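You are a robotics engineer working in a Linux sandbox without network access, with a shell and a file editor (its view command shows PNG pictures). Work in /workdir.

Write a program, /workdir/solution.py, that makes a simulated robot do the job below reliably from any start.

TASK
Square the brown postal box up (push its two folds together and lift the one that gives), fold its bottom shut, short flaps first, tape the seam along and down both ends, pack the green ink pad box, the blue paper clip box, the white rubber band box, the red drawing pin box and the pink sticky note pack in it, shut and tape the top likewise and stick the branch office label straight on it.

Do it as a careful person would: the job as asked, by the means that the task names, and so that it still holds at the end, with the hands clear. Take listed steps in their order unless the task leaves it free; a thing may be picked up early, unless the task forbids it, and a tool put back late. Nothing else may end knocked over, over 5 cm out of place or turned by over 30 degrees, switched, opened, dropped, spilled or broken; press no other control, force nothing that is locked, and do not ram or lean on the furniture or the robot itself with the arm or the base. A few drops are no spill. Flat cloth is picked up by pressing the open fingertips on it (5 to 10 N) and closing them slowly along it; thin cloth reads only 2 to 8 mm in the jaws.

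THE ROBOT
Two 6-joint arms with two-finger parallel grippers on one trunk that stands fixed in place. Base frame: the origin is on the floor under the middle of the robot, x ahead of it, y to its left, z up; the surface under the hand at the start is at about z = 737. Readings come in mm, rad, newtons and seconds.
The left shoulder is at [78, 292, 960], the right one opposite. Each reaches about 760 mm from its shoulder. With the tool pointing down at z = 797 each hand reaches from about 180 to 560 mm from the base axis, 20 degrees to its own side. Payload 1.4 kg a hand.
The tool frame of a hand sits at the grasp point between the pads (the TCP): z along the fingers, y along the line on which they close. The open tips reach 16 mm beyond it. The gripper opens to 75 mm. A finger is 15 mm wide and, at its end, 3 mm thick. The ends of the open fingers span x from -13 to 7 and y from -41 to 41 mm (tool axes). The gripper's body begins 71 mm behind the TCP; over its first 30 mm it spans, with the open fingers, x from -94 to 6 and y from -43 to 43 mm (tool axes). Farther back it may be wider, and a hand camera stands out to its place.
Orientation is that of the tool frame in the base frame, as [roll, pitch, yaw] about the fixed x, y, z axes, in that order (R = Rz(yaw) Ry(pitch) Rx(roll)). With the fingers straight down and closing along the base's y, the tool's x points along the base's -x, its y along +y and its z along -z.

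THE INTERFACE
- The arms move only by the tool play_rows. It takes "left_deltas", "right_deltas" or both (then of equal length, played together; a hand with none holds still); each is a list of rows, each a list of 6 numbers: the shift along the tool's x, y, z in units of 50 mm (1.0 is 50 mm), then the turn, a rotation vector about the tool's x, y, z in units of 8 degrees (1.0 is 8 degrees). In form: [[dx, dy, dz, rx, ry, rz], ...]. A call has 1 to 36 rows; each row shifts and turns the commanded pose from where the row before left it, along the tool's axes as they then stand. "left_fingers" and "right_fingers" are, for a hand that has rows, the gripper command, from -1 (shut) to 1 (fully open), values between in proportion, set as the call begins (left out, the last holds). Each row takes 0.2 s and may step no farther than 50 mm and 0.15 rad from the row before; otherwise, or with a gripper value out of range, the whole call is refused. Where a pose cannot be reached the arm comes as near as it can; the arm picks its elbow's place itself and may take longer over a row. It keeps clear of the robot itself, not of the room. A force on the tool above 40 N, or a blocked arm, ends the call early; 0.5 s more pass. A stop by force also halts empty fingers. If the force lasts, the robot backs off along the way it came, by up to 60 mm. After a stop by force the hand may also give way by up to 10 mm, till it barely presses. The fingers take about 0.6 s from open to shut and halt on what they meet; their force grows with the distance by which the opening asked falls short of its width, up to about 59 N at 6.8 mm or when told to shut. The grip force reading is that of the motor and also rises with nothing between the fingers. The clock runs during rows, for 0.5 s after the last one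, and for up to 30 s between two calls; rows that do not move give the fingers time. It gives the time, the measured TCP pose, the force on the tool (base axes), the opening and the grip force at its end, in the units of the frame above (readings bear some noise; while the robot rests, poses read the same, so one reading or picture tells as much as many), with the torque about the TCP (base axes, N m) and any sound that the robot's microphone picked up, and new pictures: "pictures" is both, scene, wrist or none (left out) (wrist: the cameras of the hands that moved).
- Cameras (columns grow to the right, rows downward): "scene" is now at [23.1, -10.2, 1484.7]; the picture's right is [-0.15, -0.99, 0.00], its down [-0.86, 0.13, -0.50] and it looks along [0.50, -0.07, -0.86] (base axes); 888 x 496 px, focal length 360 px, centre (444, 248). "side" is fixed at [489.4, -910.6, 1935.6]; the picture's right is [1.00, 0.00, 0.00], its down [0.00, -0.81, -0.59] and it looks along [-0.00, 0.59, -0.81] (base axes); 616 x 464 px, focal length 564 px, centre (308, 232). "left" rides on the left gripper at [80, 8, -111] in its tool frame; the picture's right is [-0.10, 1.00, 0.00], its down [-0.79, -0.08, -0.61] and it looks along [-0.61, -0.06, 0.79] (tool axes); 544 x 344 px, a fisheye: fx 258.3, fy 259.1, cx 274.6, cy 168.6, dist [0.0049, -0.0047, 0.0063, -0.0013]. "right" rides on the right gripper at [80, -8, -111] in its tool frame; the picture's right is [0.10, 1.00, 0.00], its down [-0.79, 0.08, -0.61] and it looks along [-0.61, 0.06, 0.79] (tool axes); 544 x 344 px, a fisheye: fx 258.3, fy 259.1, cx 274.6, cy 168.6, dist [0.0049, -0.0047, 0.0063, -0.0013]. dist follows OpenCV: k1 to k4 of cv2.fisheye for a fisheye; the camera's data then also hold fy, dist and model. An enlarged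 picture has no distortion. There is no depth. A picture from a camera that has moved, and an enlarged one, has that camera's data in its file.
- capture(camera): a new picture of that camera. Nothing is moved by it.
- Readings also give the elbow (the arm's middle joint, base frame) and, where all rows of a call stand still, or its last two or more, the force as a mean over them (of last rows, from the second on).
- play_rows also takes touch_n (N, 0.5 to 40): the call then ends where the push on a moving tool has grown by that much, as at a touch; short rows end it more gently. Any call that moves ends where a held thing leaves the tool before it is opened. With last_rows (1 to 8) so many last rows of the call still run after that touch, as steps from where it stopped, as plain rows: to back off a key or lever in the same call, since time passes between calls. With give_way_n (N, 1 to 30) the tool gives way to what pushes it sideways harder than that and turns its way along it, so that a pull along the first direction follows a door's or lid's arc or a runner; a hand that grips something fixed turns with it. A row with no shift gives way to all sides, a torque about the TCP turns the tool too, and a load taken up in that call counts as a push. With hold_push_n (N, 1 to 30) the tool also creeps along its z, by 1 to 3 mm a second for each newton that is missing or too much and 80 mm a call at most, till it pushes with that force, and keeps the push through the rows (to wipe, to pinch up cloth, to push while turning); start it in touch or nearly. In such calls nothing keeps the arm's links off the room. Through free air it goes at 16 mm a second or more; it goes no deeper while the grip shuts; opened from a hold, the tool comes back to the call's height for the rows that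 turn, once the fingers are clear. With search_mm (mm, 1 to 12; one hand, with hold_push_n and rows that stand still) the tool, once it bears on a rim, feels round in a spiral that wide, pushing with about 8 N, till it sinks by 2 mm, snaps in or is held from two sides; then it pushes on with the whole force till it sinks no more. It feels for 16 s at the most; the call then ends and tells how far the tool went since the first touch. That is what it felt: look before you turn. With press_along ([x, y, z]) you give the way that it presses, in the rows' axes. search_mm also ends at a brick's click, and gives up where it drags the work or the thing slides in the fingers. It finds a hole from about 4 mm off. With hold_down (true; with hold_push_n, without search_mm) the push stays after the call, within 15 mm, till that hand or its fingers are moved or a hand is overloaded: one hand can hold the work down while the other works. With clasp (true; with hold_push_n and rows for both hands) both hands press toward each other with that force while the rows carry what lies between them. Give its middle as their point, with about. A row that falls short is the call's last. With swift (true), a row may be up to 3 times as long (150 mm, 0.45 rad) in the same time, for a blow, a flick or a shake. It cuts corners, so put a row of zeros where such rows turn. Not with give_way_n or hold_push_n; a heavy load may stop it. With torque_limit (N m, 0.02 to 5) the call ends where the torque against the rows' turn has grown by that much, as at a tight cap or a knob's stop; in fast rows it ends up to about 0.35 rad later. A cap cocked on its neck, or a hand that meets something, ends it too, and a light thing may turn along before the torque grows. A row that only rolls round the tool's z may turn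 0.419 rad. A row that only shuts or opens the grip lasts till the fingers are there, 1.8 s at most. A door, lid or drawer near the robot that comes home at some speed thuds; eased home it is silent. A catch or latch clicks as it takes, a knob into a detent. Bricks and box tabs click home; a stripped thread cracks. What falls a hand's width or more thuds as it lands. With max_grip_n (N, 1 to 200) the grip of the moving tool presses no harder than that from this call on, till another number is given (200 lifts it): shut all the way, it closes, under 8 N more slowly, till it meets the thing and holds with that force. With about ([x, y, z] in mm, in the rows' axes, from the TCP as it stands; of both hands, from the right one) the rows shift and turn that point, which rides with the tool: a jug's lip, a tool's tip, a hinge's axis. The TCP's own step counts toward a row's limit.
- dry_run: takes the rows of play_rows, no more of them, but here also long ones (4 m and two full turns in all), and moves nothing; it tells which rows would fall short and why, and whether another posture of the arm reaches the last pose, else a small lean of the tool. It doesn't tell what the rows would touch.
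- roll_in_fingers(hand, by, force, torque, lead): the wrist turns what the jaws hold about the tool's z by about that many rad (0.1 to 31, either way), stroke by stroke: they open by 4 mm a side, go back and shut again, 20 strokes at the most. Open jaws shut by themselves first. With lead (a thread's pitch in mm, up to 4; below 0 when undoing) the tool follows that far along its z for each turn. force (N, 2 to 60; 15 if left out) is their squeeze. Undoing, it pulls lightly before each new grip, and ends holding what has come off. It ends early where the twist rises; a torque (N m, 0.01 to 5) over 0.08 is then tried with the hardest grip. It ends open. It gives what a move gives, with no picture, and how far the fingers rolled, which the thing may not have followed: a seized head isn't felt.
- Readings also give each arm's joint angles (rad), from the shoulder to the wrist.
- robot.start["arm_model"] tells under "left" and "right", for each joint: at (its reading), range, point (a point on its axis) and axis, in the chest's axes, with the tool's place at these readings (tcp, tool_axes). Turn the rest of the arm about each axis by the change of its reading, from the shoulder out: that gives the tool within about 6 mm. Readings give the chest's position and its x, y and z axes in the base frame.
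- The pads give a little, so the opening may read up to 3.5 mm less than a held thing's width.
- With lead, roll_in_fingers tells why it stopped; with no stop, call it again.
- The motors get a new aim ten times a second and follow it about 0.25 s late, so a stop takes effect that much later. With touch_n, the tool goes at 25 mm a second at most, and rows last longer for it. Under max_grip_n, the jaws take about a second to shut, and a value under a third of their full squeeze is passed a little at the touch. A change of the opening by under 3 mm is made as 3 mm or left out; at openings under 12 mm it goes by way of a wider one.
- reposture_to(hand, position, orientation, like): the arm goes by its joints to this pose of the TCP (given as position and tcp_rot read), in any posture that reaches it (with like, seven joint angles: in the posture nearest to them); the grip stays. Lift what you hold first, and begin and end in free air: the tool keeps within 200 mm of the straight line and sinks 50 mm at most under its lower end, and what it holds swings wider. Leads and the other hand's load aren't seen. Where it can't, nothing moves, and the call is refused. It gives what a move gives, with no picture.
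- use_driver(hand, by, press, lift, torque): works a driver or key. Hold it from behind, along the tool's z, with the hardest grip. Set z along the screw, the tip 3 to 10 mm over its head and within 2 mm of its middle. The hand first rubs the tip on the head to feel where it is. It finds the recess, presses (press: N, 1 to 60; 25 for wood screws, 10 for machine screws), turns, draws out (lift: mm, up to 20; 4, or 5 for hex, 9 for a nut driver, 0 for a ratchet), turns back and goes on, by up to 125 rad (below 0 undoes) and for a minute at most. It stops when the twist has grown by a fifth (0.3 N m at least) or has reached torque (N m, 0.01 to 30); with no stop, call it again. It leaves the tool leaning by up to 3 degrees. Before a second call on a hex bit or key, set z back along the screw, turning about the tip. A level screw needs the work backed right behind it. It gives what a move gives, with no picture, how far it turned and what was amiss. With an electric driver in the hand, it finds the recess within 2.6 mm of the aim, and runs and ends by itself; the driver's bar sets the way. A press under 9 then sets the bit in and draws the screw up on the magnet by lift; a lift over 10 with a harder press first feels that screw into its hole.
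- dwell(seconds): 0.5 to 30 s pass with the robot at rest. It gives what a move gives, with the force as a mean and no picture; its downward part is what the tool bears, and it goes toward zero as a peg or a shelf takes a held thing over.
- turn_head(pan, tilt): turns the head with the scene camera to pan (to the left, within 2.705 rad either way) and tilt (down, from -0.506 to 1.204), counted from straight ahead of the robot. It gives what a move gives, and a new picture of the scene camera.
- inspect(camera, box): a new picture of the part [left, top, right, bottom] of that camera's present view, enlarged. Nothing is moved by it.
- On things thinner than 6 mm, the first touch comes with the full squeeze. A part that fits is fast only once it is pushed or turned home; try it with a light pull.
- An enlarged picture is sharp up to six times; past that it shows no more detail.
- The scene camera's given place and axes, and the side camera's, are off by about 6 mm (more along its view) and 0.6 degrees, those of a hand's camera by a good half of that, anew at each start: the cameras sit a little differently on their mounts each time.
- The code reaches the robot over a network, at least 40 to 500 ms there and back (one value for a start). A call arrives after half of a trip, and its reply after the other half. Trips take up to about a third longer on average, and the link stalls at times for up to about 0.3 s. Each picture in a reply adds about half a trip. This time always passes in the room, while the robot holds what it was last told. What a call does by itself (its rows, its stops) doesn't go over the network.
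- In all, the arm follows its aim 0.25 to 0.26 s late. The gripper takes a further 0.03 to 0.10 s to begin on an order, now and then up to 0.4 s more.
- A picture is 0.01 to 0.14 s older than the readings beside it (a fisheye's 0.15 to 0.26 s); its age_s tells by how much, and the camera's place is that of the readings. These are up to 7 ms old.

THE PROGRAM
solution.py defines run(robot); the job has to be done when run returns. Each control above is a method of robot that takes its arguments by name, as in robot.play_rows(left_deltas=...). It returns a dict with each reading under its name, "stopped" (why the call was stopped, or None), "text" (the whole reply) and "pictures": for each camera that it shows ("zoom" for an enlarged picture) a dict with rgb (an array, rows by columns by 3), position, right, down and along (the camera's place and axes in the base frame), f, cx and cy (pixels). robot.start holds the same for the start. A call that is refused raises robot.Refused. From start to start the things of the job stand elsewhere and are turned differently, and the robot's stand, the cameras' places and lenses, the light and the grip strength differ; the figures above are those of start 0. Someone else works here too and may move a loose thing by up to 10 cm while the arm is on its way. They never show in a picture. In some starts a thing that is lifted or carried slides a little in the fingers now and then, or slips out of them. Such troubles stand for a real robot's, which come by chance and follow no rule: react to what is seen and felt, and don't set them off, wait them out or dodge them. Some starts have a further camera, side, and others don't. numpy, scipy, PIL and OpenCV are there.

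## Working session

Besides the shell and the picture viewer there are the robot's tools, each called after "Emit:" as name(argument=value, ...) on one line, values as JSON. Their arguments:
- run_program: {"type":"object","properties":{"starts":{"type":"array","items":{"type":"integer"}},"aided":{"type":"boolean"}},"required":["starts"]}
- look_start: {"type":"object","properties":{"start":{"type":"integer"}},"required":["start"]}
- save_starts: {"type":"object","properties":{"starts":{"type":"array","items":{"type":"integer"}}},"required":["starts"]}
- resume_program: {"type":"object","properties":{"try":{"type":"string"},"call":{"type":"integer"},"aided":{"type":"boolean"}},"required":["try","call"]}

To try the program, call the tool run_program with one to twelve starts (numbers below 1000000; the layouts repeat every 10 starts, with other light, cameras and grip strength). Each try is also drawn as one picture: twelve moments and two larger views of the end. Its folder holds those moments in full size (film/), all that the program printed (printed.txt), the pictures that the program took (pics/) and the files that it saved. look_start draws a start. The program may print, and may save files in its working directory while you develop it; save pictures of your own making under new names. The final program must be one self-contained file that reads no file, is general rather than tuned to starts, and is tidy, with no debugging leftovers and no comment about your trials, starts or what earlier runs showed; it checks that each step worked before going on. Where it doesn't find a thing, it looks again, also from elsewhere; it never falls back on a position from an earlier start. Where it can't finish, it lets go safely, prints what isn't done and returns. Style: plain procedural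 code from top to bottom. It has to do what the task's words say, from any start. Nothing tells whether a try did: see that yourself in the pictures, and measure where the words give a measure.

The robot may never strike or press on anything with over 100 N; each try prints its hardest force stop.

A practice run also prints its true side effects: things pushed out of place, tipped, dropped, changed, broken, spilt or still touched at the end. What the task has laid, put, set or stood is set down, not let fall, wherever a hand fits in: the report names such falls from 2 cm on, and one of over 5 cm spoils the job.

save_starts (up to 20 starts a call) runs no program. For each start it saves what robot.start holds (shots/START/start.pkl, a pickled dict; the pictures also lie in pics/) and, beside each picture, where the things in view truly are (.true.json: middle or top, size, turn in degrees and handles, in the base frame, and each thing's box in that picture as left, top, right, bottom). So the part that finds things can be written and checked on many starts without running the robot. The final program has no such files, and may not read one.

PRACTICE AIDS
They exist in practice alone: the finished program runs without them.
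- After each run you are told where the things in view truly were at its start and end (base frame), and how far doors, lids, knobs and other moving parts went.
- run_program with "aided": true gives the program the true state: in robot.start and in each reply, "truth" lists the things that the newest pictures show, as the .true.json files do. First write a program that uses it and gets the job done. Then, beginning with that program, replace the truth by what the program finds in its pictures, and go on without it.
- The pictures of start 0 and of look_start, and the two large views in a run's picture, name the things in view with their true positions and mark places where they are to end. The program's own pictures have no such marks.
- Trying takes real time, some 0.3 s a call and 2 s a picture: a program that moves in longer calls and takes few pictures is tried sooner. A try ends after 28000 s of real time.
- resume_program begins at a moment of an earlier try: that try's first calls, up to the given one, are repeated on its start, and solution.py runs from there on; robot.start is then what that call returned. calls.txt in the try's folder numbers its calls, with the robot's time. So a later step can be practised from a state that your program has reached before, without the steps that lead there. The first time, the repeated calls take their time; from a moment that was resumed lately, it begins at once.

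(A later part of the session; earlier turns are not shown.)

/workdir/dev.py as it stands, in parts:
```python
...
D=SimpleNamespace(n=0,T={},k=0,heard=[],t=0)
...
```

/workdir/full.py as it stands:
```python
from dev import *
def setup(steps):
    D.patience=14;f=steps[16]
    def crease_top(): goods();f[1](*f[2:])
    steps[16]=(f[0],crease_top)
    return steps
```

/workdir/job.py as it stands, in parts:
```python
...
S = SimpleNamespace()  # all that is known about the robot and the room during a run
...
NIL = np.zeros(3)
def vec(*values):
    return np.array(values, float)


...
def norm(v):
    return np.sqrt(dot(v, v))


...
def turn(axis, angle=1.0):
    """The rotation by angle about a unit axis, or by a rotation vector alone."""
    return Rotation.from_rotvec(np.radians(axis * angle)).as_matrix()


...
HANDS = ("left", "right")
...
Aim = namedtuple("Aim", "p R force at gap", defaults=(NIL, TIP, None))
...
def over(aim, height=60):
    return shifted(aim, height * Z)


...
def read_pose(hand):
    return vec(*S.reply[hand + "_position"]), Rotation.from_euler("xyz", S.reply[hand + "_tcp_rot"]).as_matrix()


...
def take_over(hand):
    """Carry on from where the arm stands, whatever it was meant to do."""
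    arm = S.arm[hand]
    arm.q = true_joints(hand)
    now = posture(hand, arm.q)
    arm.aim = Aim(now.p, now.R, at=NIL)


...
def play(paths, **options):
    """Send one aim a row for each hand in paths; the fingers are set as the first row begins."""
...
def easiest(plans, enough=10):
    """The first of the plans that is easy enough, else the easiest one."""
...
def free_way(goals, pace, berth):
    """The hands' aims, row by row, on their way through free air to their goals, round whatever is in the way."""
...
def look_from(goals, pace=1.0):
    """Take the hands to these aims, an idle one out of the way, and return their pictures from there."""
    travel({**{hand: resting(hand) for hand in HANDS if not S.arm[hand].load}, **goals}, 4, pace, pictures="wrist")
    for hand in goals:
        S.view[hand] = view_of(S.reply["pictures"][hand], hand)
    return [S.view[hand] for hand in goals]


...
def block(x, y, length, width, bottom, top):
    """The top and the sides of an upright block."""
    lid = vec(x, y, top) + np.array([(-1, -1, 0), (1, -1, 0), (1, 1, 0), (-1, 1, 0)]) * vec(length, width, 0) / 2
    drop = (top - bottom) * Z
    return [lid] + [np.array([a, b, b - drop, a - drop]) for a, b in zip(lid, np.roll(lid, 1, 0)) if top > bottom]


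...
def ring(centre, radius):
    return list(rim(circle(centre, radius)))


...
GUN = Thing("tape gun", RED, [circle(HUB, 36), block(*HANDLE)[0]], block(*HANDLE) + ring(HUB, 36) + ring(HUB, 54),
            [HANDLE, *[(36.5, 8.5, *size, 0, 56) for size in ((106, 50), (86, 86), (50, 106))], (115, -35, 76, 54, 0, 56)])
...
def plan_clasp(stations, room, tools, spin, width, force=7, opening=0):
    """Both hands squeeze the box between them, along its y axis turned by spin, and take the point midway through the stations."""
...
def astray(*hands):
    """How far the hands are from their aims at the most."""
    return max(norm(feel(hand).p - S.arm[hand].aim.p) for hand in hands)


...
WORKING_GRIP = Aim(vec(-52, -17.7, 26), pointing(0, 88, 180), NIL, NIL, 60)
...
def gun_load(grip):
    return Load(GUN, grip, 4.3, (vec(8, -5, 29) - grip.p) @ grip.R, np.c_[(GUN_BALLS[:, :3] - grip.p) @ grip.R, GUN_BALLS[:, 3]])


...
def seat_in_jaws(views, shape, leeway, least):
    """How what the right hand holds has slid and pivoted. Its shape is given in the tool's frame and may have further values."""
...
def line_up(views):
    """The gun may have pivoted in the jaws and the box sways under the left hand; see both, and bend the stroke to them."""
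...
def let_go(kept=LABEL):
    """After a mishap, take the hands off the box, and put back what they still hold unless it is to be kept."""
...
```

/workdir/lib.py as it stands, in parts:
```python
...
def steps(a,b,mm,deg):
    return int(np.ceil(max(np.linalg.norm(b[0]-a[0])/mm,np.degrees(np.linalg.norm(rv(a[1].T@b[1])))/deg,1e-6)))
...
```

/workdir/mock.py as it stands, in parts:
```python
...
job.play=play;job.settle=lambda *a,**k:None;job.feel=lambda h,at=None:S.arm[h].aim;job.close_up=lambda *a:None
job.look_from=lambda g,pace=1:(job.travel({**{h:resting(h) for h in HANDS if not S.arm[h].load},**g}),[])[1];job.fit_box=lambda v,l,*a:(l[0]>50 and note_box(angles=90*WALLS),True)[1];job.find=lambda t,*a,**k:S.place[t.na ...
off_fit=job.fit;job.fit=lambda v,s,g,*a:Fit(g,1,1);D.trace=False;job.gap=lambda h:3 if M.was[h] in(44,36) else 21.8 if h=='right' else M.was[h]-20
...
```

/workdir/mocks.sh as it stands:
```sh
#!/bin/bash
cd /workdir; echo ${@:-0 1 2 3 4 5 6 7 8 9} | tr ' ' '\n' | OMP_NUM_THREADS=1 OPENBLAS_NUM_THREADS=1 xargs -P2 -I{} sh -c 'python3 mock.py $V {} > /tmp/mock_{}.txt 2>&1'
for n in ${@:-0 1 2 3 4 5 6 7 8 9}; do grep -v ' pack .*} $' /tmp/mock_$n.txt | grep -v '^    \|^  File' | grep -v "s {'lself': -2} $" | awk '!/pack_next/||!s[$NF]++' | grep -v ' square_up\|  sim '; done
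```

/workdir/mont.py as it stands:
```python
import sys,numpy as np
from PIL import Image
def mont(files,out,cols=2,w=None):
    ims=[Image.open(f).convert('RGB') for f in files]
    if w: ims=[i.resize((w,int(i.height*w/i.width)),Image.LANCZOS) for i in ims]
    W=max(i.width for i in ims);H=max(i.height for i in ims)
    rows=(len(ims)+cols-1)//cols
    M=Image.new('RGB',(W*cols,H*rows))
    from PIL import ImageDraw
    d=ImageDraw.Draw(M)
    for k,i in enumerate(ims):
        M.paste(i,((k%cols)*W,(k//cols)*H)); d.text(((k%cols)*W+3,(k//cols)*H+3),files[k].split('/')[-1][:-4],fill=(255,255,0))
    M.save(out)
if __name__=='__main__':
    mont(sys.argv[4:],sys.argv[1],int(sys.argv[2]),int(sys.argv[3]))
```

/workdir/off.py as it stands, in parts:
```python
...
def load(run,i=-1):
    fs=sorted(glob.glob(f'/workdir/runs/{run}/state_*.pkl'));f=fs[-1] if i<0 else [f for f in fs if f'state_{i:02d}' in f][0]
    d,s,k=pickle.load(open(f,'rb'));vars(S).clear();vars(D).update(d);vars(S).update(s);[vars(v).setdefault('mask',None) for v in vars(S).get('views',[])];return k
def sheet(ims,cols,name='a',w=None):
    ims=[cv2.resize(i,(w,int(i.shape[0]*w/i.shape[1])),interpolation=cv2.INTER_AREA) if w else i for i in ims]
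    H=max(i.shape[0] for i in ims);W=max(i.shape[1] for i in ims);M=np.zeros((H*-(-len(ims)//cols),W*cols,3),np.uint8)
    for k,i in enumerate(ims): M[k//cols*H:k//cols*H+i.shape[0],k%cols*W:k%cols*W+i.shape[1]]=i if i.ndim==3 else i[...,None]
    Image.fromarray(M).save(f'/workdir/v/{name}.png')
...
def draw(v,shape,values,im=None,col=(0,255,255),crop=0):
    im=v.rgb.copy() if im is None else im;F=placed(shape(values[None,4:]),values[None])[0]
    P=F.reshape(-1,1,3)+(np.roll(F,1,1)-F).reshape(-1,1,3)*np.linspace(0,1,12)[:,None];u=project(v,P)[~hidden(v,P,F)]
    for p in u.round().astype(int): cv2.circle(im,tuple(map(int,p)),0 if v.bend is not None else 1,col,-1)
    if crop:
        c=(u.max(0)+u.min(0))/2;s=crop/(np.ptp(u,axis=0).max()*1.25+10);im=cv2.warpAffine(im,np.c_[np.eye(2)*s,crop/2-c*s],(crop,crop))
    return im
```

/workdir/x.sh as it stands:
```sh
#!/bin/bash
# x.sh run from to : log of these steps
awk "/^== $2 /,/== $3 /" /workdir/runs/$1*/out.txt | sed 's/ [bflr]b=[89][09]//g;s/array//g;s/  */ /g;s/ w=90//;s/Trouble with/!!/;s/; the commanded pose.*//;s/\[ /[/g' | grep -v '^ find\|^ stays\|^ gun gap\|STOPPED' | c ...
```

```bash
cd /workdir && sed 's/  */ /g' runs/112_start120/out.txt | cut -c1-170 | head -60; cat > exp.py <<'EOF'
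from dev import *
def setup(steps):
    D.patience=5
    return steps[:20]
EOF
```

```text
resumed /workdir/runs/110_start120/state_08_134_t353.6.pkl
== 8 tape_seam call 140 t 435.2
 box [437 -45 65 89 52 39 88 87] moved [0 0 0] q 0.32 142 true [-6.4 2.2 1.3] yaw-0.3 w=89 bb=39 fb=52 lb=87 rb=87
 find tape [ 327.1 -251.5 739.3 111. ] m 0.71 q 0.29
 find tape [ 327. -251.2 739.6 111.1] m 0.64 q 0.29
Trouble with taping the bottom: the tape gun has been moved.
145 in tape_seam take_gun reach_for
146 trouble [-6.5 2.1 1.2] yaw-0.3 w=89 fb=52 lb=87 rb=87 | 
 box [437 -45 65 89 52 39 88 87] moved [0 0 0] q 0.28 150 true [-6.3 2.3 1.3] yaw-0.3 w=89 bb=39 fb=52 lb=87 rb=87
 find tape [ 327.2 -252.2 738.8 111.1] m 0.55 q 0.25
 stays [ 1.5 -3.1 0.8 0.5] q 0.31
 find branc [ 367. -496.5 742.9 15.8] m 0.81 q 0.50
 gun gap 0.0
Trouble with taping the bottom: the fingers missed the tape gun's handle.
160 in tape_seam take_gun
161 trouble [-6.4 2.2 1.4] yaw-0.3 w=89 fb=52 lb=87 rb=87 | 
 box [437 -45 65 89 52 39 88 87] moved [0 0 0] q 0.31 165 true [-6.4 2.3 1.3] yaw-0.3 w=89 bb=39 fb=52 lb=87 rb=87
 find tape [ 324. -252.1 738.5 108.1] m 0.57 q 0.26
 stays [ 1.2 -3.8 2.4 0.8] q 0.29
 find branc [ 366.9 -496.5 742.7 15.8] m 0.82 q 0.50
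 gun gap 0.0
Trouble with taping the bottom: the fingers missed the tape gun's handle.
175 in tape_seam take_gun
176 trouble [-6.5 2.2 1.4] yaw-0.3 w=89 fb=52 lb=87 rb=87 | 
 box [437 -45 65 89 52 39 88 87] moved [0 0 0] q 0.31 180 true [-6.2 2.4 1.3] yaw-0.3 w=89 bb=39 fb=52 lb=87 rb=87
 find tape [ 321.8 -253.1 738.5 106.5] m 0.55 q 0.26
 stays [ 0.9 -3.5 0.7 0.8] q 0.29
 find branc [ 367. -496.5 743.1 15.8] m 0.82 q 0.50
 gun gap 0.0
Trouble with taping the bottom: the fingers missed the tape gun's handle.
190 in tape_seam take_gun
191 trouble [-6.3 2.3 1.4] yaw-0.3 w=89 fb=52 lb=87 rb=87 | 
 box [437 -45 65 89 52 39 88 87] moved [0 0 0] q 0.32 195 true [-6.2 2.3 1.3] yaw-0.3 w=89 bb=39 fb=52 lb=87 rb=87
 find tape [ 318.8 -253.2 738.5 104.1] m 0.56 q 0.25
 stays [ 0.4 -4.1 1. 1. ] q 0.28
 find branc [ 367.1 -496.6 743.3 15.8] m 0.82 q 0.50
 gun gap 0.0
Trouble with taping the bottom: the fingers missed the tape gun's handle.
205 in tape_seam take_gun
206 trouble [-6.3 2.2 1.4] yaw-0.3 w=89 fb=52 lb=87 rb=87 | 
 box [436 -45 65 89 52 39 88 87] moved [0 0 0] q 0.32 210 true [-6.4 2.1 1.3] yaw-0.3 w=89 bb=39 fb=52 lb=87 rb=87
 find tape [ 315.6 -253.9 738.9 102.1] m 0.53 q 0.22
 stays [ 0.9 -2.6 1.7 0.6] q 0.28
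 find branc [ 366.9 -496.7 742.6 15.8] m 0.82 q 0.50
 gun gap 0.0
Trouble with taping the bottom: the fingers missed the tape gun's handle.
220 in tape_seam take_gun
221 trouble [-6.5 2.1 1.4] yaw-0.3 w=89 fb=52 lb=87 rb=87 | 
GAVE UP
```

```bash
cd /workdir && head -12 runs/112_start120/calls.txt | tr '\n' ';'; sed -n 160,170p runs/112_start120/calls.txt | tr '\n' ';'; r=runs/112_start120/film; ls $r; python3 mont.py v/a.png 2 700 $(ls $r/* | sed -n '1p;2p;5p;12p')
```

```text
1 2.5 s play_rows;2 6.2 s play_rows;3 10.3 s play_rows;4 14.1 s play_rows;5 17.1 s play_rows;6 21.2 s play_rows;7 21.5 s inspect;8 21.7 s inspect;9 25.8 s play_rows;10 31.3 s play_rows;11 34.5 s play_rows;12 38.7 s play_rows;160 410.1 s play_rows;161 418.4 s play_rows;162 419.5 s play_rows;163 420.7 s play_rows;164 428.2 s play_rows;165 431.1 s play_rows;166 432.3 s play_rows;167 433.7 s play_rows;168 435.2 s play_rows;169 439.9 s play_rows;170 440.1 s inspect;00_410s.png
01_432s.png
02_432s.png
03_455s.png
04_479s.png
05_505s.png
06_505s.png
07_534s.png
08_564s.png
09_595s.png
10_595s.png
11_605s.png
```

View /workdir/v/a.png

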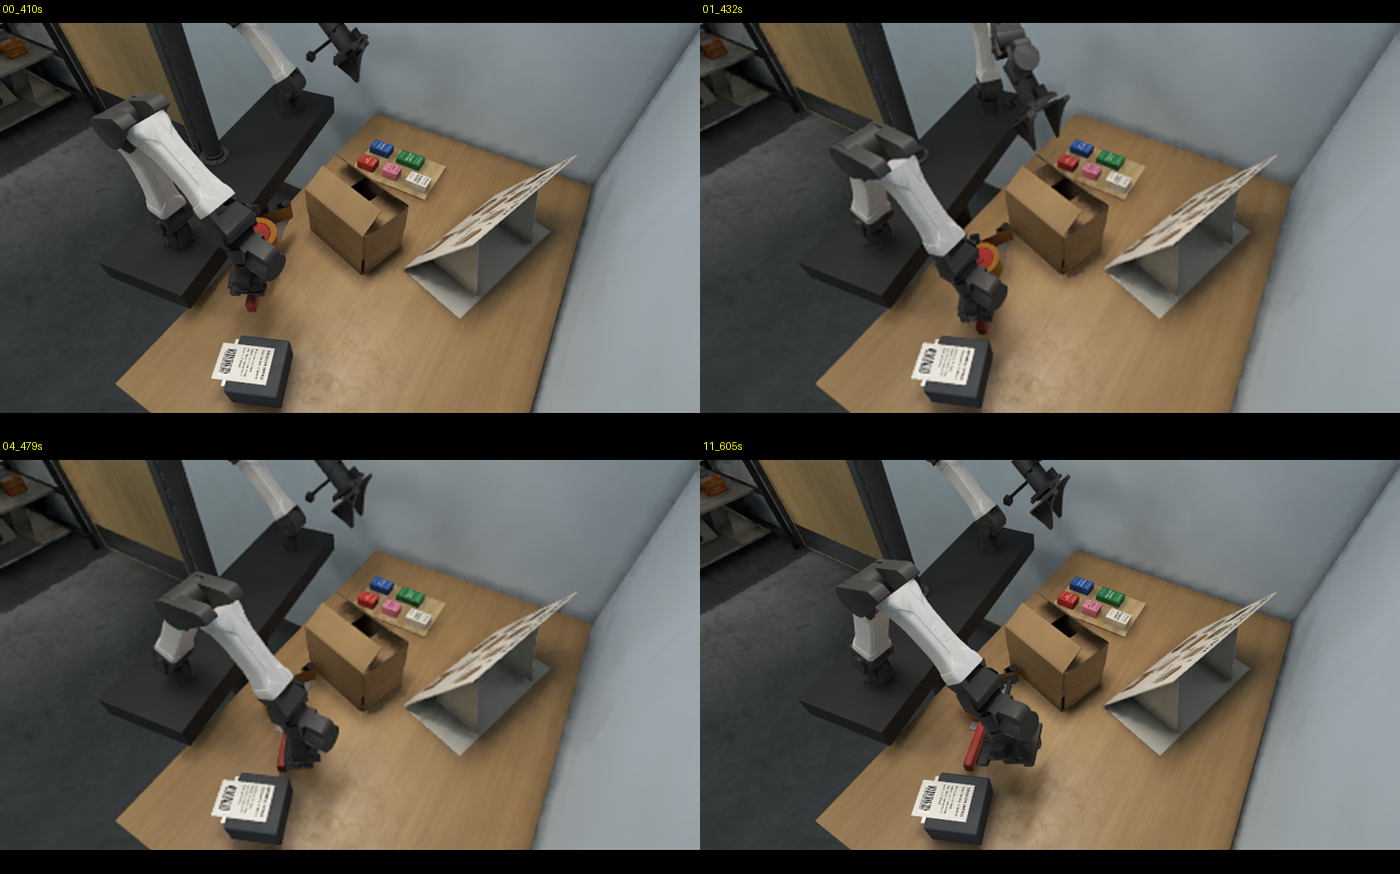

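```bash
cd /workdir && ./ed <<'EOF'
sub('20','''            S.arm[hand].sent = Aim(*read_pose(hand), at=NIL)
            if not (stopped and hand in paths):  # a stop resets the commanded pose by itself
                with contextlib.suppress(S.robot.Refused):
                    S.reply = S.robot.reposture_to(hand=hand, position=S.reply[hand + "_position"], orientation=S.reply[hand + "_tcp_rot"])
            take_over(hand)
''','''            start_afresh(hand, stopped and hand in paths)
''')
sub('20','''def feel(hand, at=None):''','''def start_afresh(hand, stopped=False):
    """Make the pose that an arm has got to its commanded pose; a stop has done so by itself."""
    S.arm[hand].sent = Aim(*read_pose(hand), at=NIL)
    if not stopped:
        with contextlib.suppress(S.robot.Refused):
            S.reply = S.robot.reposture_to(hand=hand, position=S.reply[hand + "_position"], orientation=S.reply[hand + "_tcp_rot"])
    take_over(hand)


def feel(hand, at=None):''')
sub('64','''def astray(*hands):
    """How far the hands are from their aims at the most."""
    return max(norm(feel(hand).p - S.arm[hand].aim.p) for hand in hands)


''','')
sub('20','''def gone_slack(hand):''','''def astray(*hands):
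    """How far the hands are from their aims at the most."""
    return max(norm(feel(hand).p - S.arm[hand].aim.p) for hand in hands)


def gone_slack(hand):''')
sub('30','''            return play({hand: aims + aims[-1:] * rest for hand, aims in free_way(goals, pace, berth).items()}, **options)
''','''            play({hand: aims + aims[-1:] * rest for hand, aims in free_way(goals, pace, berth).items()}, **options)
            print("   astray", astray(*goals).round()) if astray(*goals) > 16 else None  # DEV
            if astray(*goals) < 35:
                return
            for hand in goals:
                start_afresh(hand)
''')
EOF
cat > exp.py <<'EOF'
from dev import *
STATE='110_start120/state_08*'
def setup(steps):
    D.patience=4
    S.reply=S.robot.start
    for h in HANDS: start_afresh(h)
    S.arm['right'].load=gun_load(WORKING_GRIP);del S.solids[GUN.name];S.gun_taken=True;S.gun_rest=vec(264.4,-261.3,740.6,109.5)
    let_go()
    return steps[:9]
EOF
./mocks.sh 3 | tail -3
```

```text
L 3 [478.  71. 750. -12.]
  16 crease_short_flap [-44  24  17] 3s {'r:box': -2} 
  23 lay_label [-54  65  93] 2s {'r:branch': -37} 
```

Emit:
resume_program(try="110_start120", call=163, aided=true)

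```text
start 120: the program ran to its end; ended at 550 s after 46 calls; force stops 0; side effects: none; picture: runs/113_start120/film.png
truly, at the start (base frame, mm): green ink pad box middle [494.0, 313.0, 764.0], turned -99.0 degrees; brown postal box inside top [389.0, 20.0, 823.0], turned -99.0 degrees; blue paper clip box middle [385.0, 330.0, 766.0], turned -99.0 degrees; white rubber band box middle [547.0, 213.0, 768.0], turned -99.0 degrees; red drawing pin box middle [367.0, 242.0, 767.0], turned -99.0 degrees; pink sticky note pack middle [454.0, 228.0, 769.0], turned -99.0 degrees; branch office label middle [359.0, -502.0, 820.0], turned -75.0 degrees; brown postal box back bottom flap middle [323.0, -121.0, 756.0], turned to 0.0 degrees (shut 90.0, open 0.0); brown postal box back wall middle [405.0, -134.0, 756.0], turned to 178.0 degrees (shut 90.0, open 0.0); brown postal box front bottom flap middle [345.0, 27.0, 747.0], turned to 0.0 degrees (shut 90.0, open 0.0); brown postal box right wall middle [400.0, -169.0, 749.0], turned to 2.0 degrees (shut 90.0, open 0.0); brown postal box left bottom flap middle [355.0, 61.0, 753.0], turned to 0.0 degrees (shut 90.0, open 0.0); brown postal box left wall middle [434.0, 49.0, 753.0], turned to 2.0 degrees (shut 90.0, open 0.0); brown postal box back top flap middle [488.0, -147.0, 756.0], turned to 0.0 degrees (shut 90.0, open 0.0); brown postal box right top flap middle [479.0, -181.0, 749.0], turned to -0.0 degrees (shut 90.0, open 0.0); brown postal box front top flap middle [511.0, 1.0, 747.0], turned to 0.0 degrees (shut 90.0, open 0.0)
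truly, at the end (base frame, mm): brown postal box middle [400.0, -118.0, 866.0], turned -26.0 degrees; green ink pad box middle [494.0, 313.0, 764.0], turned -99.0 degrees; brown postal box inside top [434.0, -48.0, 906.0], turned -26.0 degrees; blue paper clip box middle [385.0, 330.0, 766.0], turned -99.0 degrees; white rubber band box middle [547.0, 213.0, 768.0], turned -99.0 degrees; red drawing pin box middle [367.0, 242.0, 767.0], turned -99.0 degrees; pink sticky note pack middle [454.0, 228.0, 769.0], turned -99.0 degrees; branch office label middle [359.0, -502.0, 820.0], turned -75.0 degrees; brown postal box front bottom flap middle [417.0, -83.0, 912.0], turned to 90.3 degrees (shut 90.0, open 0.0); brown postal box right bottom flap middle [501.0, -80.0, 908.0], turned to 90.0 degrees (shut 90.0, open 0.0); brown postal box left bottom flap middle [368.0, -17.0, 908.0], turned to 90.0 degrees (shut 90.0, open 0.0); brown postal box back bottom flap middle [452.0, -14.0, 912.0], turned to 90.3 degrees (shut 90.0, open 0.0); brown postal box left wall middle [333.0, 0.0, 866.0], turned to 89.3 degrees (shut 90.0, open 0.0); brown postal box right wall middle [535.0, -97.0, 866.0], turned to 89.3 degrees (shut 90.0, open 0.0); brown postal box back wall middle [468.0, 20.0, 866.0], turned to 90.7 degrees (shut 90.0, open 0.0); brown postal box front top flap middle [400.0, -118.0, 782.0], turned to -0.5 degrees (shut 90.0, open 0.0)
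truly, parts that move: brown postal box back bottom flap turns from 90 (shut) to 0 (open) degrees: 0 at the start, 0 to 90.3 on the way, 90.3 at the end; brown postal box back wall turns from 90 (shut) to 0 (open) degrees: 178 at the start, 90.7 to 178 on the way, 90.7 at the end; brown postal box front bottom flap turns from 90 (shut) to 0 (open) degrees: 0 at the start, 0 to 90.3 on the way, 90.3 at the end; brown postal box right wall turns from 90 (shut) to 0 (open) degrees: 2 at the start, 2 to 89.3 on the way, 89.3 at the end; brown postal box left bottom flap turns from 90 (shut) to 0 (open) degrees: 0 at the start, 0 to 90 on the way, 90 at the end; brown postal box left wall turns from 90 (shut) to 0 (open) degrees: 2 at the start, 2 to 89.3 on the way, 89.3 at the end; brown postal box back top flap turns from 90 (shut) to 0 (open) degrees: 0 at the start, -0.6 to 2.2 on the way, 2.2 at the end; brown postal box right top flap turns from 90 (shut) to 0 (open) degrees: -0 at the start, -0 to -0 on the way, 0 at the end
```

```bash
cd /workdir && sed 's/  */ /g' runs/113_start120/out.txt | grep -v "^ box\|branc" | cut -c1-190 | head -50; cat > exp.py <<'EOF'
from dev import *
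STATE='110_start126/state_16*'
def setup(steps):
    D.patience=4
    return steps
EOF
```

```text
resumed /workdir/runs/110_start120/state_08_134_t353.6.pkl
== 8 tape_seam call 142 t 438.4
 find tape [ 262.1 -259.5 740.6 109.8] m 0.64 q 0.29
 stays [ 2.4 -2.8 0.4 -0.3] q 0.27
 gun gap 21.8
 line up [-1.4 -3.7 -0.6 -0. ] seat [ 2.9 0.3 -3.7 -0.4] q 0.09
158 held [-10.1 1.4 1.2] yaw-0.5 w=89 bb=88 fb=90 lb=90 rb=90 | l[-2 8 -4]F[ 0 -1 -22] roller 3 -143 9 lean 7 tilt 90 gap 21.8
 leg [-2. -3. -8.] r leg [-1. 1. -2.] leg [ 2. -1. 3.] rrr162 half [-12.6 1.3 1.2] yaw-0.4 w=89 bb=90 fb=90 lb=90 rb=90 | l[-3 6 -5]F[ 1 0 -22] r[2 2 3]F[-1 0 -7] roller 6 10 12 lean 5 tilt 
 leg [2. 1. 3.] rr leg [3. 3. 3.] rr leg [ 3. -1. 1.] snap169 taped [-4.7 1.6 1.3] yaw-0.5 w=89 bb=90 fb=90 lb=90 rb=90 | l[-12 -6 2]F[ 1 0 -21] roller -4 180 -34 lean 25 tilt 91 gap 21.8
 tape [0 0 1] 1.0 1.3 tape [0 1 0] 1.0 1.5== end call 179 t 550.2
heard 159:r 161:rrr 166:rr 167:rr 168:snap
```

Emit:
resume_program(try="110_start126", call=306, aided=true)

```text
start 126: the program ran to its end; ended at 1480 s after 251 calls; force stops 0; side effects: none; picture: runs/114_start126/film.png
truly, at the start (base frame, mm): green ink pad box middle [482.0, 236.0, 750.0], turned 87.0 degrees; brown postal box inside top [413.0, 27.0, 809.0], turned -87.0 degrees; blue paper clip box middle [592.0, 231.0, 752.0], turned 87.0 degrees; white rubber band box middle [418.0, 329.0, 754.0], turned 87.0 degrees; red drawing pin box middle [600.0, 320.0, 753.0], turned 87.0 degrees; pink sticky note pack middle [512.0, 324.0, 755.0], turned 87.0 degrees; branch office label middle [492.0, -503.0, 806.0], turned -90.0 degrees; brown postal box back bottom flap middle [377.0, -125.0, 741.0], turned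 to 0.0 degrees (shut 90.0, open 0.0); brown postal box front bottom flap middle [369.0, 25.0, 732.0], turned to 0.0 degrees (shut 90.0, open 0.0); brown postal box left bottom flap middle [371.0, 60.0, 739.0], turned to 0.0 degrees (shut 90.0, open 0.0); brown postal box right bottom flap middle [383.0, -160.0, 735.0], turned to -0.0 degrees (shut 90.0, open 0.0); brown postal box back wall middle [461.0, -120.0, 741.0], turned to 178.0 degrees (shut 90.0, open 0.0); brown postal box left wall middle [451.0, 64.0, 739.0], turned to 2.0 degrees (shut 90.0, open 0.0); brown postal box right wall middle [463.0, -156.0, 735.0], turned to 2.0 degrees (shut 90.0, open 0.0); goods board middle [506.0, 280.0, 735.0], turned 87.0 degrees; brown postal box back top flap middle [545.0, -116.0, 741.0], turned to 0.0 degrees (shut 90.0, open 0.0)
truly, at the end (base frame, mm): brown postal box middle [551.0, 33.0, 778.0], turned -55.0 degrees; brown postal box inside top [488.0, -11.0, 738.0], turned -55.0 degrees; blue paper clip box middle [542.0, -52.0, 779.0], turned 34.0 degrees; red drawing pin box middle [552.0, -51.0, 752.0], turned 34.0 degrees; branch office label middle [517.0, 7.0, 826.0], turned 34.0 degrees; brown postal box back top flap middle [456.0, -33.0, 824.0], turned to 90.1 degrees (shut 90.0, open 0.0); brown postal box left top flap middle [445.0, 49.0, 820.0], turned to 89.7 degrees (shut 90.0, open 0.0); brown postal box right top flap middle [530.0, -71.0, 820.0], turned to 89.7 degrees (shut 90.0, open 0.0); brown postal box front top flap middle [519.0, 11.0, 824.0], turned to 90.0 degrees (shut 90.0, open 0.0); brown postal box back wall middle [424.0, -55.0, 778.0], turned to 89.9 degrees (shut 90.0, open 0.0); brown postal box left wall middle [423.0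, 81.0, 778.0], turned to 90.1 degrees (shut 90.0, open 0.0); brown postal box right wall middle [551.0, -103.0, 778.0], turned to 90.1 degrees (shut 90.0, open 0.0); brown postal box back bottom flap middle [456.0, -33.0, 732.0], turned to 90.0 degrees (shut 90.0, open 0.0); brown postal box left bottom flap middle [445.0, 49.0, 736.0], turned to 89.7 degrees (shut 90.0, open 0.0); brown postal box right bottom flap middle [530.0, -71.0, 736.0], turned to 89.7 degrees (shut 90.0, open 0.0); brown postal box front bottom flap middle [519.0, 11.0, 732.0], turned to 90.0 degrees (shut 90.0, open 0.0)
truly, parts that move: brown postal box back bottom flap turns from 90 (shut) to 0 (open) degrees: 0 at the start, -13.7 to 90.3 on the way, 90 at the end; brown postal box front bottom flap turns from 90 (shut) to 0 (open) degrees: 0 at the start, -1.5 to 90.3 on the way, 90 at the end; brown postal box left bottom flap turns from 90 (shut) to 0 (open) degrees: 0 at the start, 0 to 109.5 on the way, 89.7 at the end; brown postal box right bottom flap turns from 90 (shut) to 0 (open) degrees: -0 at the start, -0 to 125.1 on the way, 89.7 at the end; brown postal box back wall turns from 90 (shut) to 0 (open) degrees: 178 at the start, 45 to 178 on the way, 89.9 at the end; brown postal box left wall turns from 90 (shut) to 0 (open) degrees: 2 at the start, 2 to 135 on the way, 90.1 at the end; brown postal box right wall turns from 90 (shut) to 0 (open) degrees: 2 at the start, 2 to 135 on the way, 90.1 at the end; brown postal box back top flap turns from 90 (shut) to 0 (open) degrees: 0 at the start, -4.9 to 90.3 on the way, 90.1 at the end
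```

```bash
cd /workdir && ./x.sh 114_start126 16 end | grep -v "^ box\|span" | head -50
```

```text
== 16 crease_short_flap call 306 t 790.7
!! creasing the right top flap: the box did not come along.
316 in crease_short_flap bring_box carry
317 trouble [3.6 0.6 2.3] yaw+0.1 ft=5 | 
338 push [6.7 7.7 2.2] yaw+1.0 | l[2 3 -3]F[-2 -8 -1] r[-9 -26 -22]F[3 15 -5] 
!! creasing the right top flap: the short flap did not fold.
346 in crease_short_flap
347 trouble [2.6 2.1 2.3] yaw+0.3 | 
!! creasing the right top flap: the box did not come along.
361 in crease_short_flap bring_box carry
362 trouble [3.1 0.8 2.3] yaw+0.3 | 
385 push [3.9 0.2 2.2] yaw-0.3 rt=88 | l[-1 -3 -2]F[0 0 1] r[4 2 10]F[0 2 -10] 
== 17 crease_short_flap call 389 t 998.6
399 push [2.4 1.4 2.2] yaw+0.4 lt=106 rt=45 | l[5 -2 -2]F[-1 0 -7] r[-3 1 1]F[-1 0 1] 
== 18 fold_near_flap call 403 t 1032.5
408 short [2.7 1. 2.1] yaw+0.6 lt=109 rt=109 | l[-10 -1 -13]F[1 1 -4] r[-11 -3 -11]F[1 0 -5] 
412 rolled [2.2 1.1 2.1] yaw+0.2 ft=30 lt=99 rt=100 | l[-2 -4 3]F[0 3 -8] r[-2 -2 2]F[0 -1 -9] 
 goal 26 angle 29 r 75 vigour 1.0
 goal 55 angle 58 r 76 vigour 1.0
 goal 84 angle 88 r 74 vigour 1.0
420 near [3.2 1.6 2.2] yaw-0.3 bt=90 ft=31 lt=90 rt=100 | l[12 -2 -1]F[-2 1 -9] r[-1 -2 3]F[-1 -1 -9] 
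== 19 fold_far_flap call 423 t 1079.1
430 held [3.6 1.2 2.3] yaw+0.6 bt=90 ft=16 lt=90 rt=90 | r[2 -2 -2]F[-2 -1 -8] 
433 far [2. 2. 2.2] yaw+1.4 bt=90 ft=77 lt=90 rt=90 | l[4 -3 3]F[-4 4 -8] r[1 -2 -2]F[-1 -1 -9] 
== 20 turn_for_taping call 435 t 1111.4
 ease 5
 ease 5
== 21 tape_seam call 455 t 1171.8
 line up [0.1 -1.7 1. 0.9] seat [-1.1 0.2 1.4 0.2] q 0.10
471 held [2. -3.2 2.2] yaw+0.9 bt=90 ft=89 lt=90 | l[-3 5 -3]F[2 -1 -23] roller 1 -143 14 lean 8 tilt 91 gap 21.8
 leg [-2. 2. -5.] rsnapr leg [-5. 5. -8.] leg [-2. 2. -0.] rrr475 half [1.7 -3.4 2.2] yaw+0.9 bt=90 ft=90 lt=90 | l[-3 6 -4]F[2 -1 -23] r[-3 -1 0]F[-1 0 -6] roller -3 11 12 lean 6 tilt 91 ga
 leg [-2. -1. -0.] rrr leg [-2. 0. 3.] rrsnapr leg [1. 0. -0.] snap482 taped [1.8 -3.4 2.3] yaw+0.9 bt=90 ft=90 lt=90 rt=90 | l[-4 -5 2]F[0 1 -19] roller -5 183 -35 lean 25 tilt 91 gap 21.8
 tape [0 0 1] 1.0 1.4 tape [0 1 0] 1.0 1.0== 22 put_gun_home call 492 t 1285.2
== 23 lay_label call 508 t 1318.2
 style ((-35, 90), np.float64(34.00000000000001), np.float64(23.999999999999975), np.float64(90.0))
 label white 0.99 seat [0.3 2.7 6.8 0.1 3.6 -4.6] q 0.39
538 label [3.9 -2. 2.2] yaw+0.1 bt=90 ft=90 lt=89 rt=89 | 
 astray 17.0
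== 24 press_label call 544 t 1415.1
547 labelled [4.2 -2.2 2.3] yaw+0.4 bt=90 ft=90 lt=89 rt=89 | 
557 labelled [3.7 -1.6 2.3] yaw+0.0 bt=90 ft=90 lt=89 rt=89 | 
== end call 555 t 1476.6
```

```bash
cd /workdir && ./x.sh 114_start126 16 17 | grep "span" ; cat > t.py <<'EOF'
from off import *
ims=[]
for run,st in (('113_start120',9),('114_start126',22)):
    load(run,st);views,tool,grip=S.seats[-1]
    shape=lambda _:(tool.p+((GUN_RIMS-grip.p)@grip.R)@tool.R.T)[None]
    ims+=[draw(v,shape,np.zeros(4)) for v in views]
sheet(ims,3,w=540)
EOF
python3 t.py
```

```text
 span 7.7 span 3.8 span 2.1 span -42.7313 carried [-2.4 -62.5 2.1] yaw+10.2 ft=5 | l[12 -11 13]F[0 0 1] r[-25 21 8]F[-1 2 -1] 
 span 13.3 span 11.8 span 11.5 span 11.5328 carried [96.8 16.5 2.1] yaw-13.9 ft=5 | l[-2 1 -5]F[-5 -4 2] r[-7 -7 -6]F[7 9 -2] 
 span 2.3 span -2.8 span -5.0 span -5.3358 carried [69.9 26.2 2.1] yaw-6.3 | l[-13 -4 -11]F[-3 -5 1] r[21 -13 6]F[0 8 1] 
 span 10.5 span 9.1 span 9.3 span 9.4373 carried [-47.7 -25.9 2.1] yaw+13.5 | l[9 8 -1]F[3 -8 -1] r[1 -5 0]F[-5 6 1] 
```

View /workdir/v/a.png

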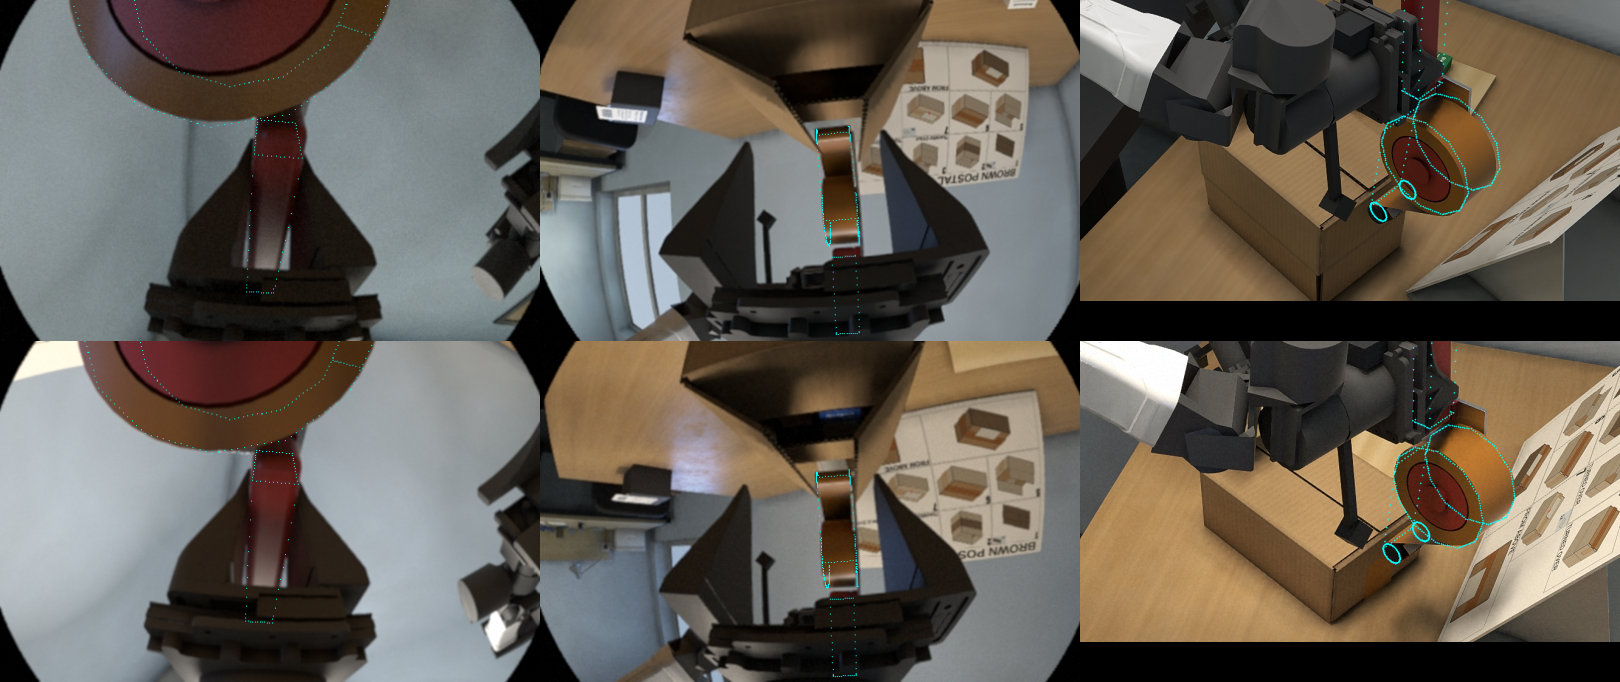

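```bash
cd /workdir && cat > t.py <<'EOF'
from off import *
for run,st in (('113_start120',9),('114_start126',22)):
    load(run,st);views,tool,grip=S.seats[-1];S.arm['right'].load=gun_load(grip)
    for name,vs,F in (('l+s',views[1:],GUN_RIMS[:-5]),('l',views[1:2],GUN_RIMS[:-5]),('all+hub',views,np.vstack([GUN_RIMS[:-5],ring(HUB,37)]))):
        for piv in (0,8):
            job.feel=lambda h,at:tool._replace(R=tool.R@turn(Y,piv))
            print(run[-3:],name,-piv,end='');seat_in_jaws(vs,lambda _:(F-grip.p)@grip.R,vec(6,4,6,15),0)
EOF
python3 t.py
```

```text
120 l+s 0   seat [6.  3.2 0.3 0.1] q 0.15
120 l+s -8   seat [ 6.   3.3  1.3 -7.8] q 0.15
120 l 0   seat [-6.   3.9  3.2 -0.1] q 0.19
120 l -8   seat [-6.   3.9  2.4 -8.2] q 0.19
120 all+hub 0   seat [ 2.5  0.5 -3.  -0.1] q 0.13
120 all+hub -8   seat [ 2.8  0.5 -2.6 -8.1] q 0.12
126 l+s 0   seat [-0.5  0.8  2.6  0.6] q 0.14
126 l+s -8   seat [-1.   0.8  2.3 -7.4] q 0.15
126 l 0   seat [ 5.2  3.7  1.4 -0.1] q 0.19
126 l -8   seat [ 4.5  3.9  2.3 -7.9] q 0.20
126 all+hub 0   seat [-0.4  0.4  2.8  0.7] q 0.12
126 all+hub -8   seat [-0.9  0.3  2.6 -7.3] q 0.12
```

```bash
cd /workdir && ./ed <<'EOF'
sub('70','''(20, -43, 53)])] + block(*HANDLE))''','''(20, -43, 53)])])''')
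sub('70','''    views = look_from({"right": first["right"], "left": over(hold, 70)}, pace=0.7)''','''    _, along_seam = look_from({"right": first["right"], "left": over(hold, 70)}, pace=0.7)''')
sub('70','second_half = line_up(views)','second_half = line_up(along_seam)')
sub('70','def line_up(views):','def line_up(along_seam):')
sub('70','seat_in_jaws(views + [scene],','seat_in_jaws([along_seam, scene],')
sub('62','''    return easiest((by_corners, easiest(plan_clasp(stations, room, tools, *way) for way in ways for tools in SLIDING_TOOLS)))''','''    by_walls = easiest(plan_clasp(stations, room, tools, *way) for way in ways for tools in SLIDING_TOOLS)
    if box.lower_flaps:  # the fingertips may slip on the walls of a heavy box
        by_walls = by_walls._replace(ease=min(by_walls.ease, 0))
    return easiest((by_corners, by_walls))''')
sub('90','ATTEMPTS = 6','ATTEMPTS = 9')
EOF
cp full.py exp.py; sed -i 's/patience=14/patience=18/' full.py exp.py; time ./mocks.sh | grep -v "16 crease.*box\|label.*branch" | cut -c1-150
```

```text
L 0 [417. -60. 736.  -9.]
Traceback (most recent call last):
ValueError: not enough values to unpack (expected 2, got 0)
L 1 [568. 119. 744.  25.]
Traceback (most recent call last):
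ValueError: not enough values to unpack (expected 2, got 0)
L 2 [469. 143. 748.  14.]
Traceback (most recent call last):
ValueError: not enough values to unpack (expected 2, got 0)
L 3 [478.  71. 750. -12.]
Traceback (most recent call last):
ValueError: not enough values to unpack (expected 2, got 0)
L 4 [556. 168. 730.  10.]
  2 stand_up [ -94 -106   -2] 14s  1lq4-@0
  3 crease_short_flap [ -94 -106   -2] 5s  4rreach@0
  4 crease_short_flap [ -94 -106   -2] 0s  4rreach@0
  5 fold_near_flap [ -94 -106   -2] 1s  4rreach@0
  7 turn_for_taping [ -44 -120   54] 14s  2tape 3lreach@0
Traceback (most recent call last):
ValueError: not enough values to unpack (expected 2, got 0)
L 5 [402.  53. 732.   7.]
  2 stand_up [-42 -42 -13] 26s  4r:rob@0
Traceback (most recent call last):
ValueError: not enough values to unpack (expected 2, got 0)
L 6 [457. -46. 742.   3.]
Traceback (most recent call last):
ValueError: not enough values to unpack (expected 2, got 0)
L 7 [441. -59. 730. -15.]
Traceback (most recent call last):
ValueError: not enough values to unpack (expected 2, got 0)
L 8 [458. -89. 734. -21.]
Traceback (most recent call last):
ValueError: not enough values to unpack (expected 2, got 0)
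L 9 [ 481. -118.  739.   -4.]
Traceback (most recent call last):
ValueError: not enough values to unpack (expected 2, got 0)
real	2m6.426s
user	3m46.722s
sys	0m8.176s
```

```bash
cd /workdir && sed -i 's/\*\*g}),\[\])\[1\]/**g}),[0]*len(g))[1]/' mock.py; time ./mocks.sh | grep -v "16 crease.*box\|label.*branch" | cut -c1-150 | grep -v "  [3-9][lr]"
```

```text
L 0 [417. -60. 736.  -9.]
  20 turn_for_taping [   6 -100   44] 23s  2rq4-@6
  21 tape_seam [   6 -100   44] 2s  2rq4-@6
L 1 [568. 119. 744.  25.]
  10 set_for_packing [-83  59  -4] 6s  0
  20 turn_for_taping [ -26 -104   33] 14s  1r:tap@4
L 2 [469. 143. 748.  14.]
  21 tape_seam [ -9 -70  55] 2s {'arms': -3} 
L 3 [478.  71. 750. -12.]
L 4 [556. 168. 730.  10.]
  2 stand_up [ -94 -106   -2] 15s  1lq4-@0
  7 turn_for_taping [ -44 -120   54] 15s  2tape 3lreach@0
L 5 [402.  53. 732.   7.]
  20 turn_for_taping [ 48 -77  41] 15s  2r:rob@6
  21 tape_seam [ 48 -77  41] 2s  2r:rob@6
L 6 [457. -46. 742.   3.]
L 7 [441. -59. 730. -15.]
  20 turn_for_taping [-12 -17  56] 24s  0r:rob@6
  21 tape_seam [-12 -17  56] 1s  0r:rob@6
L 8 [458. -89. 734. -21.]
L 9 [ 481. -118.  739.   -4.]
real	4m58.351s
user	9m12.047s
sys	0m11.502s
```

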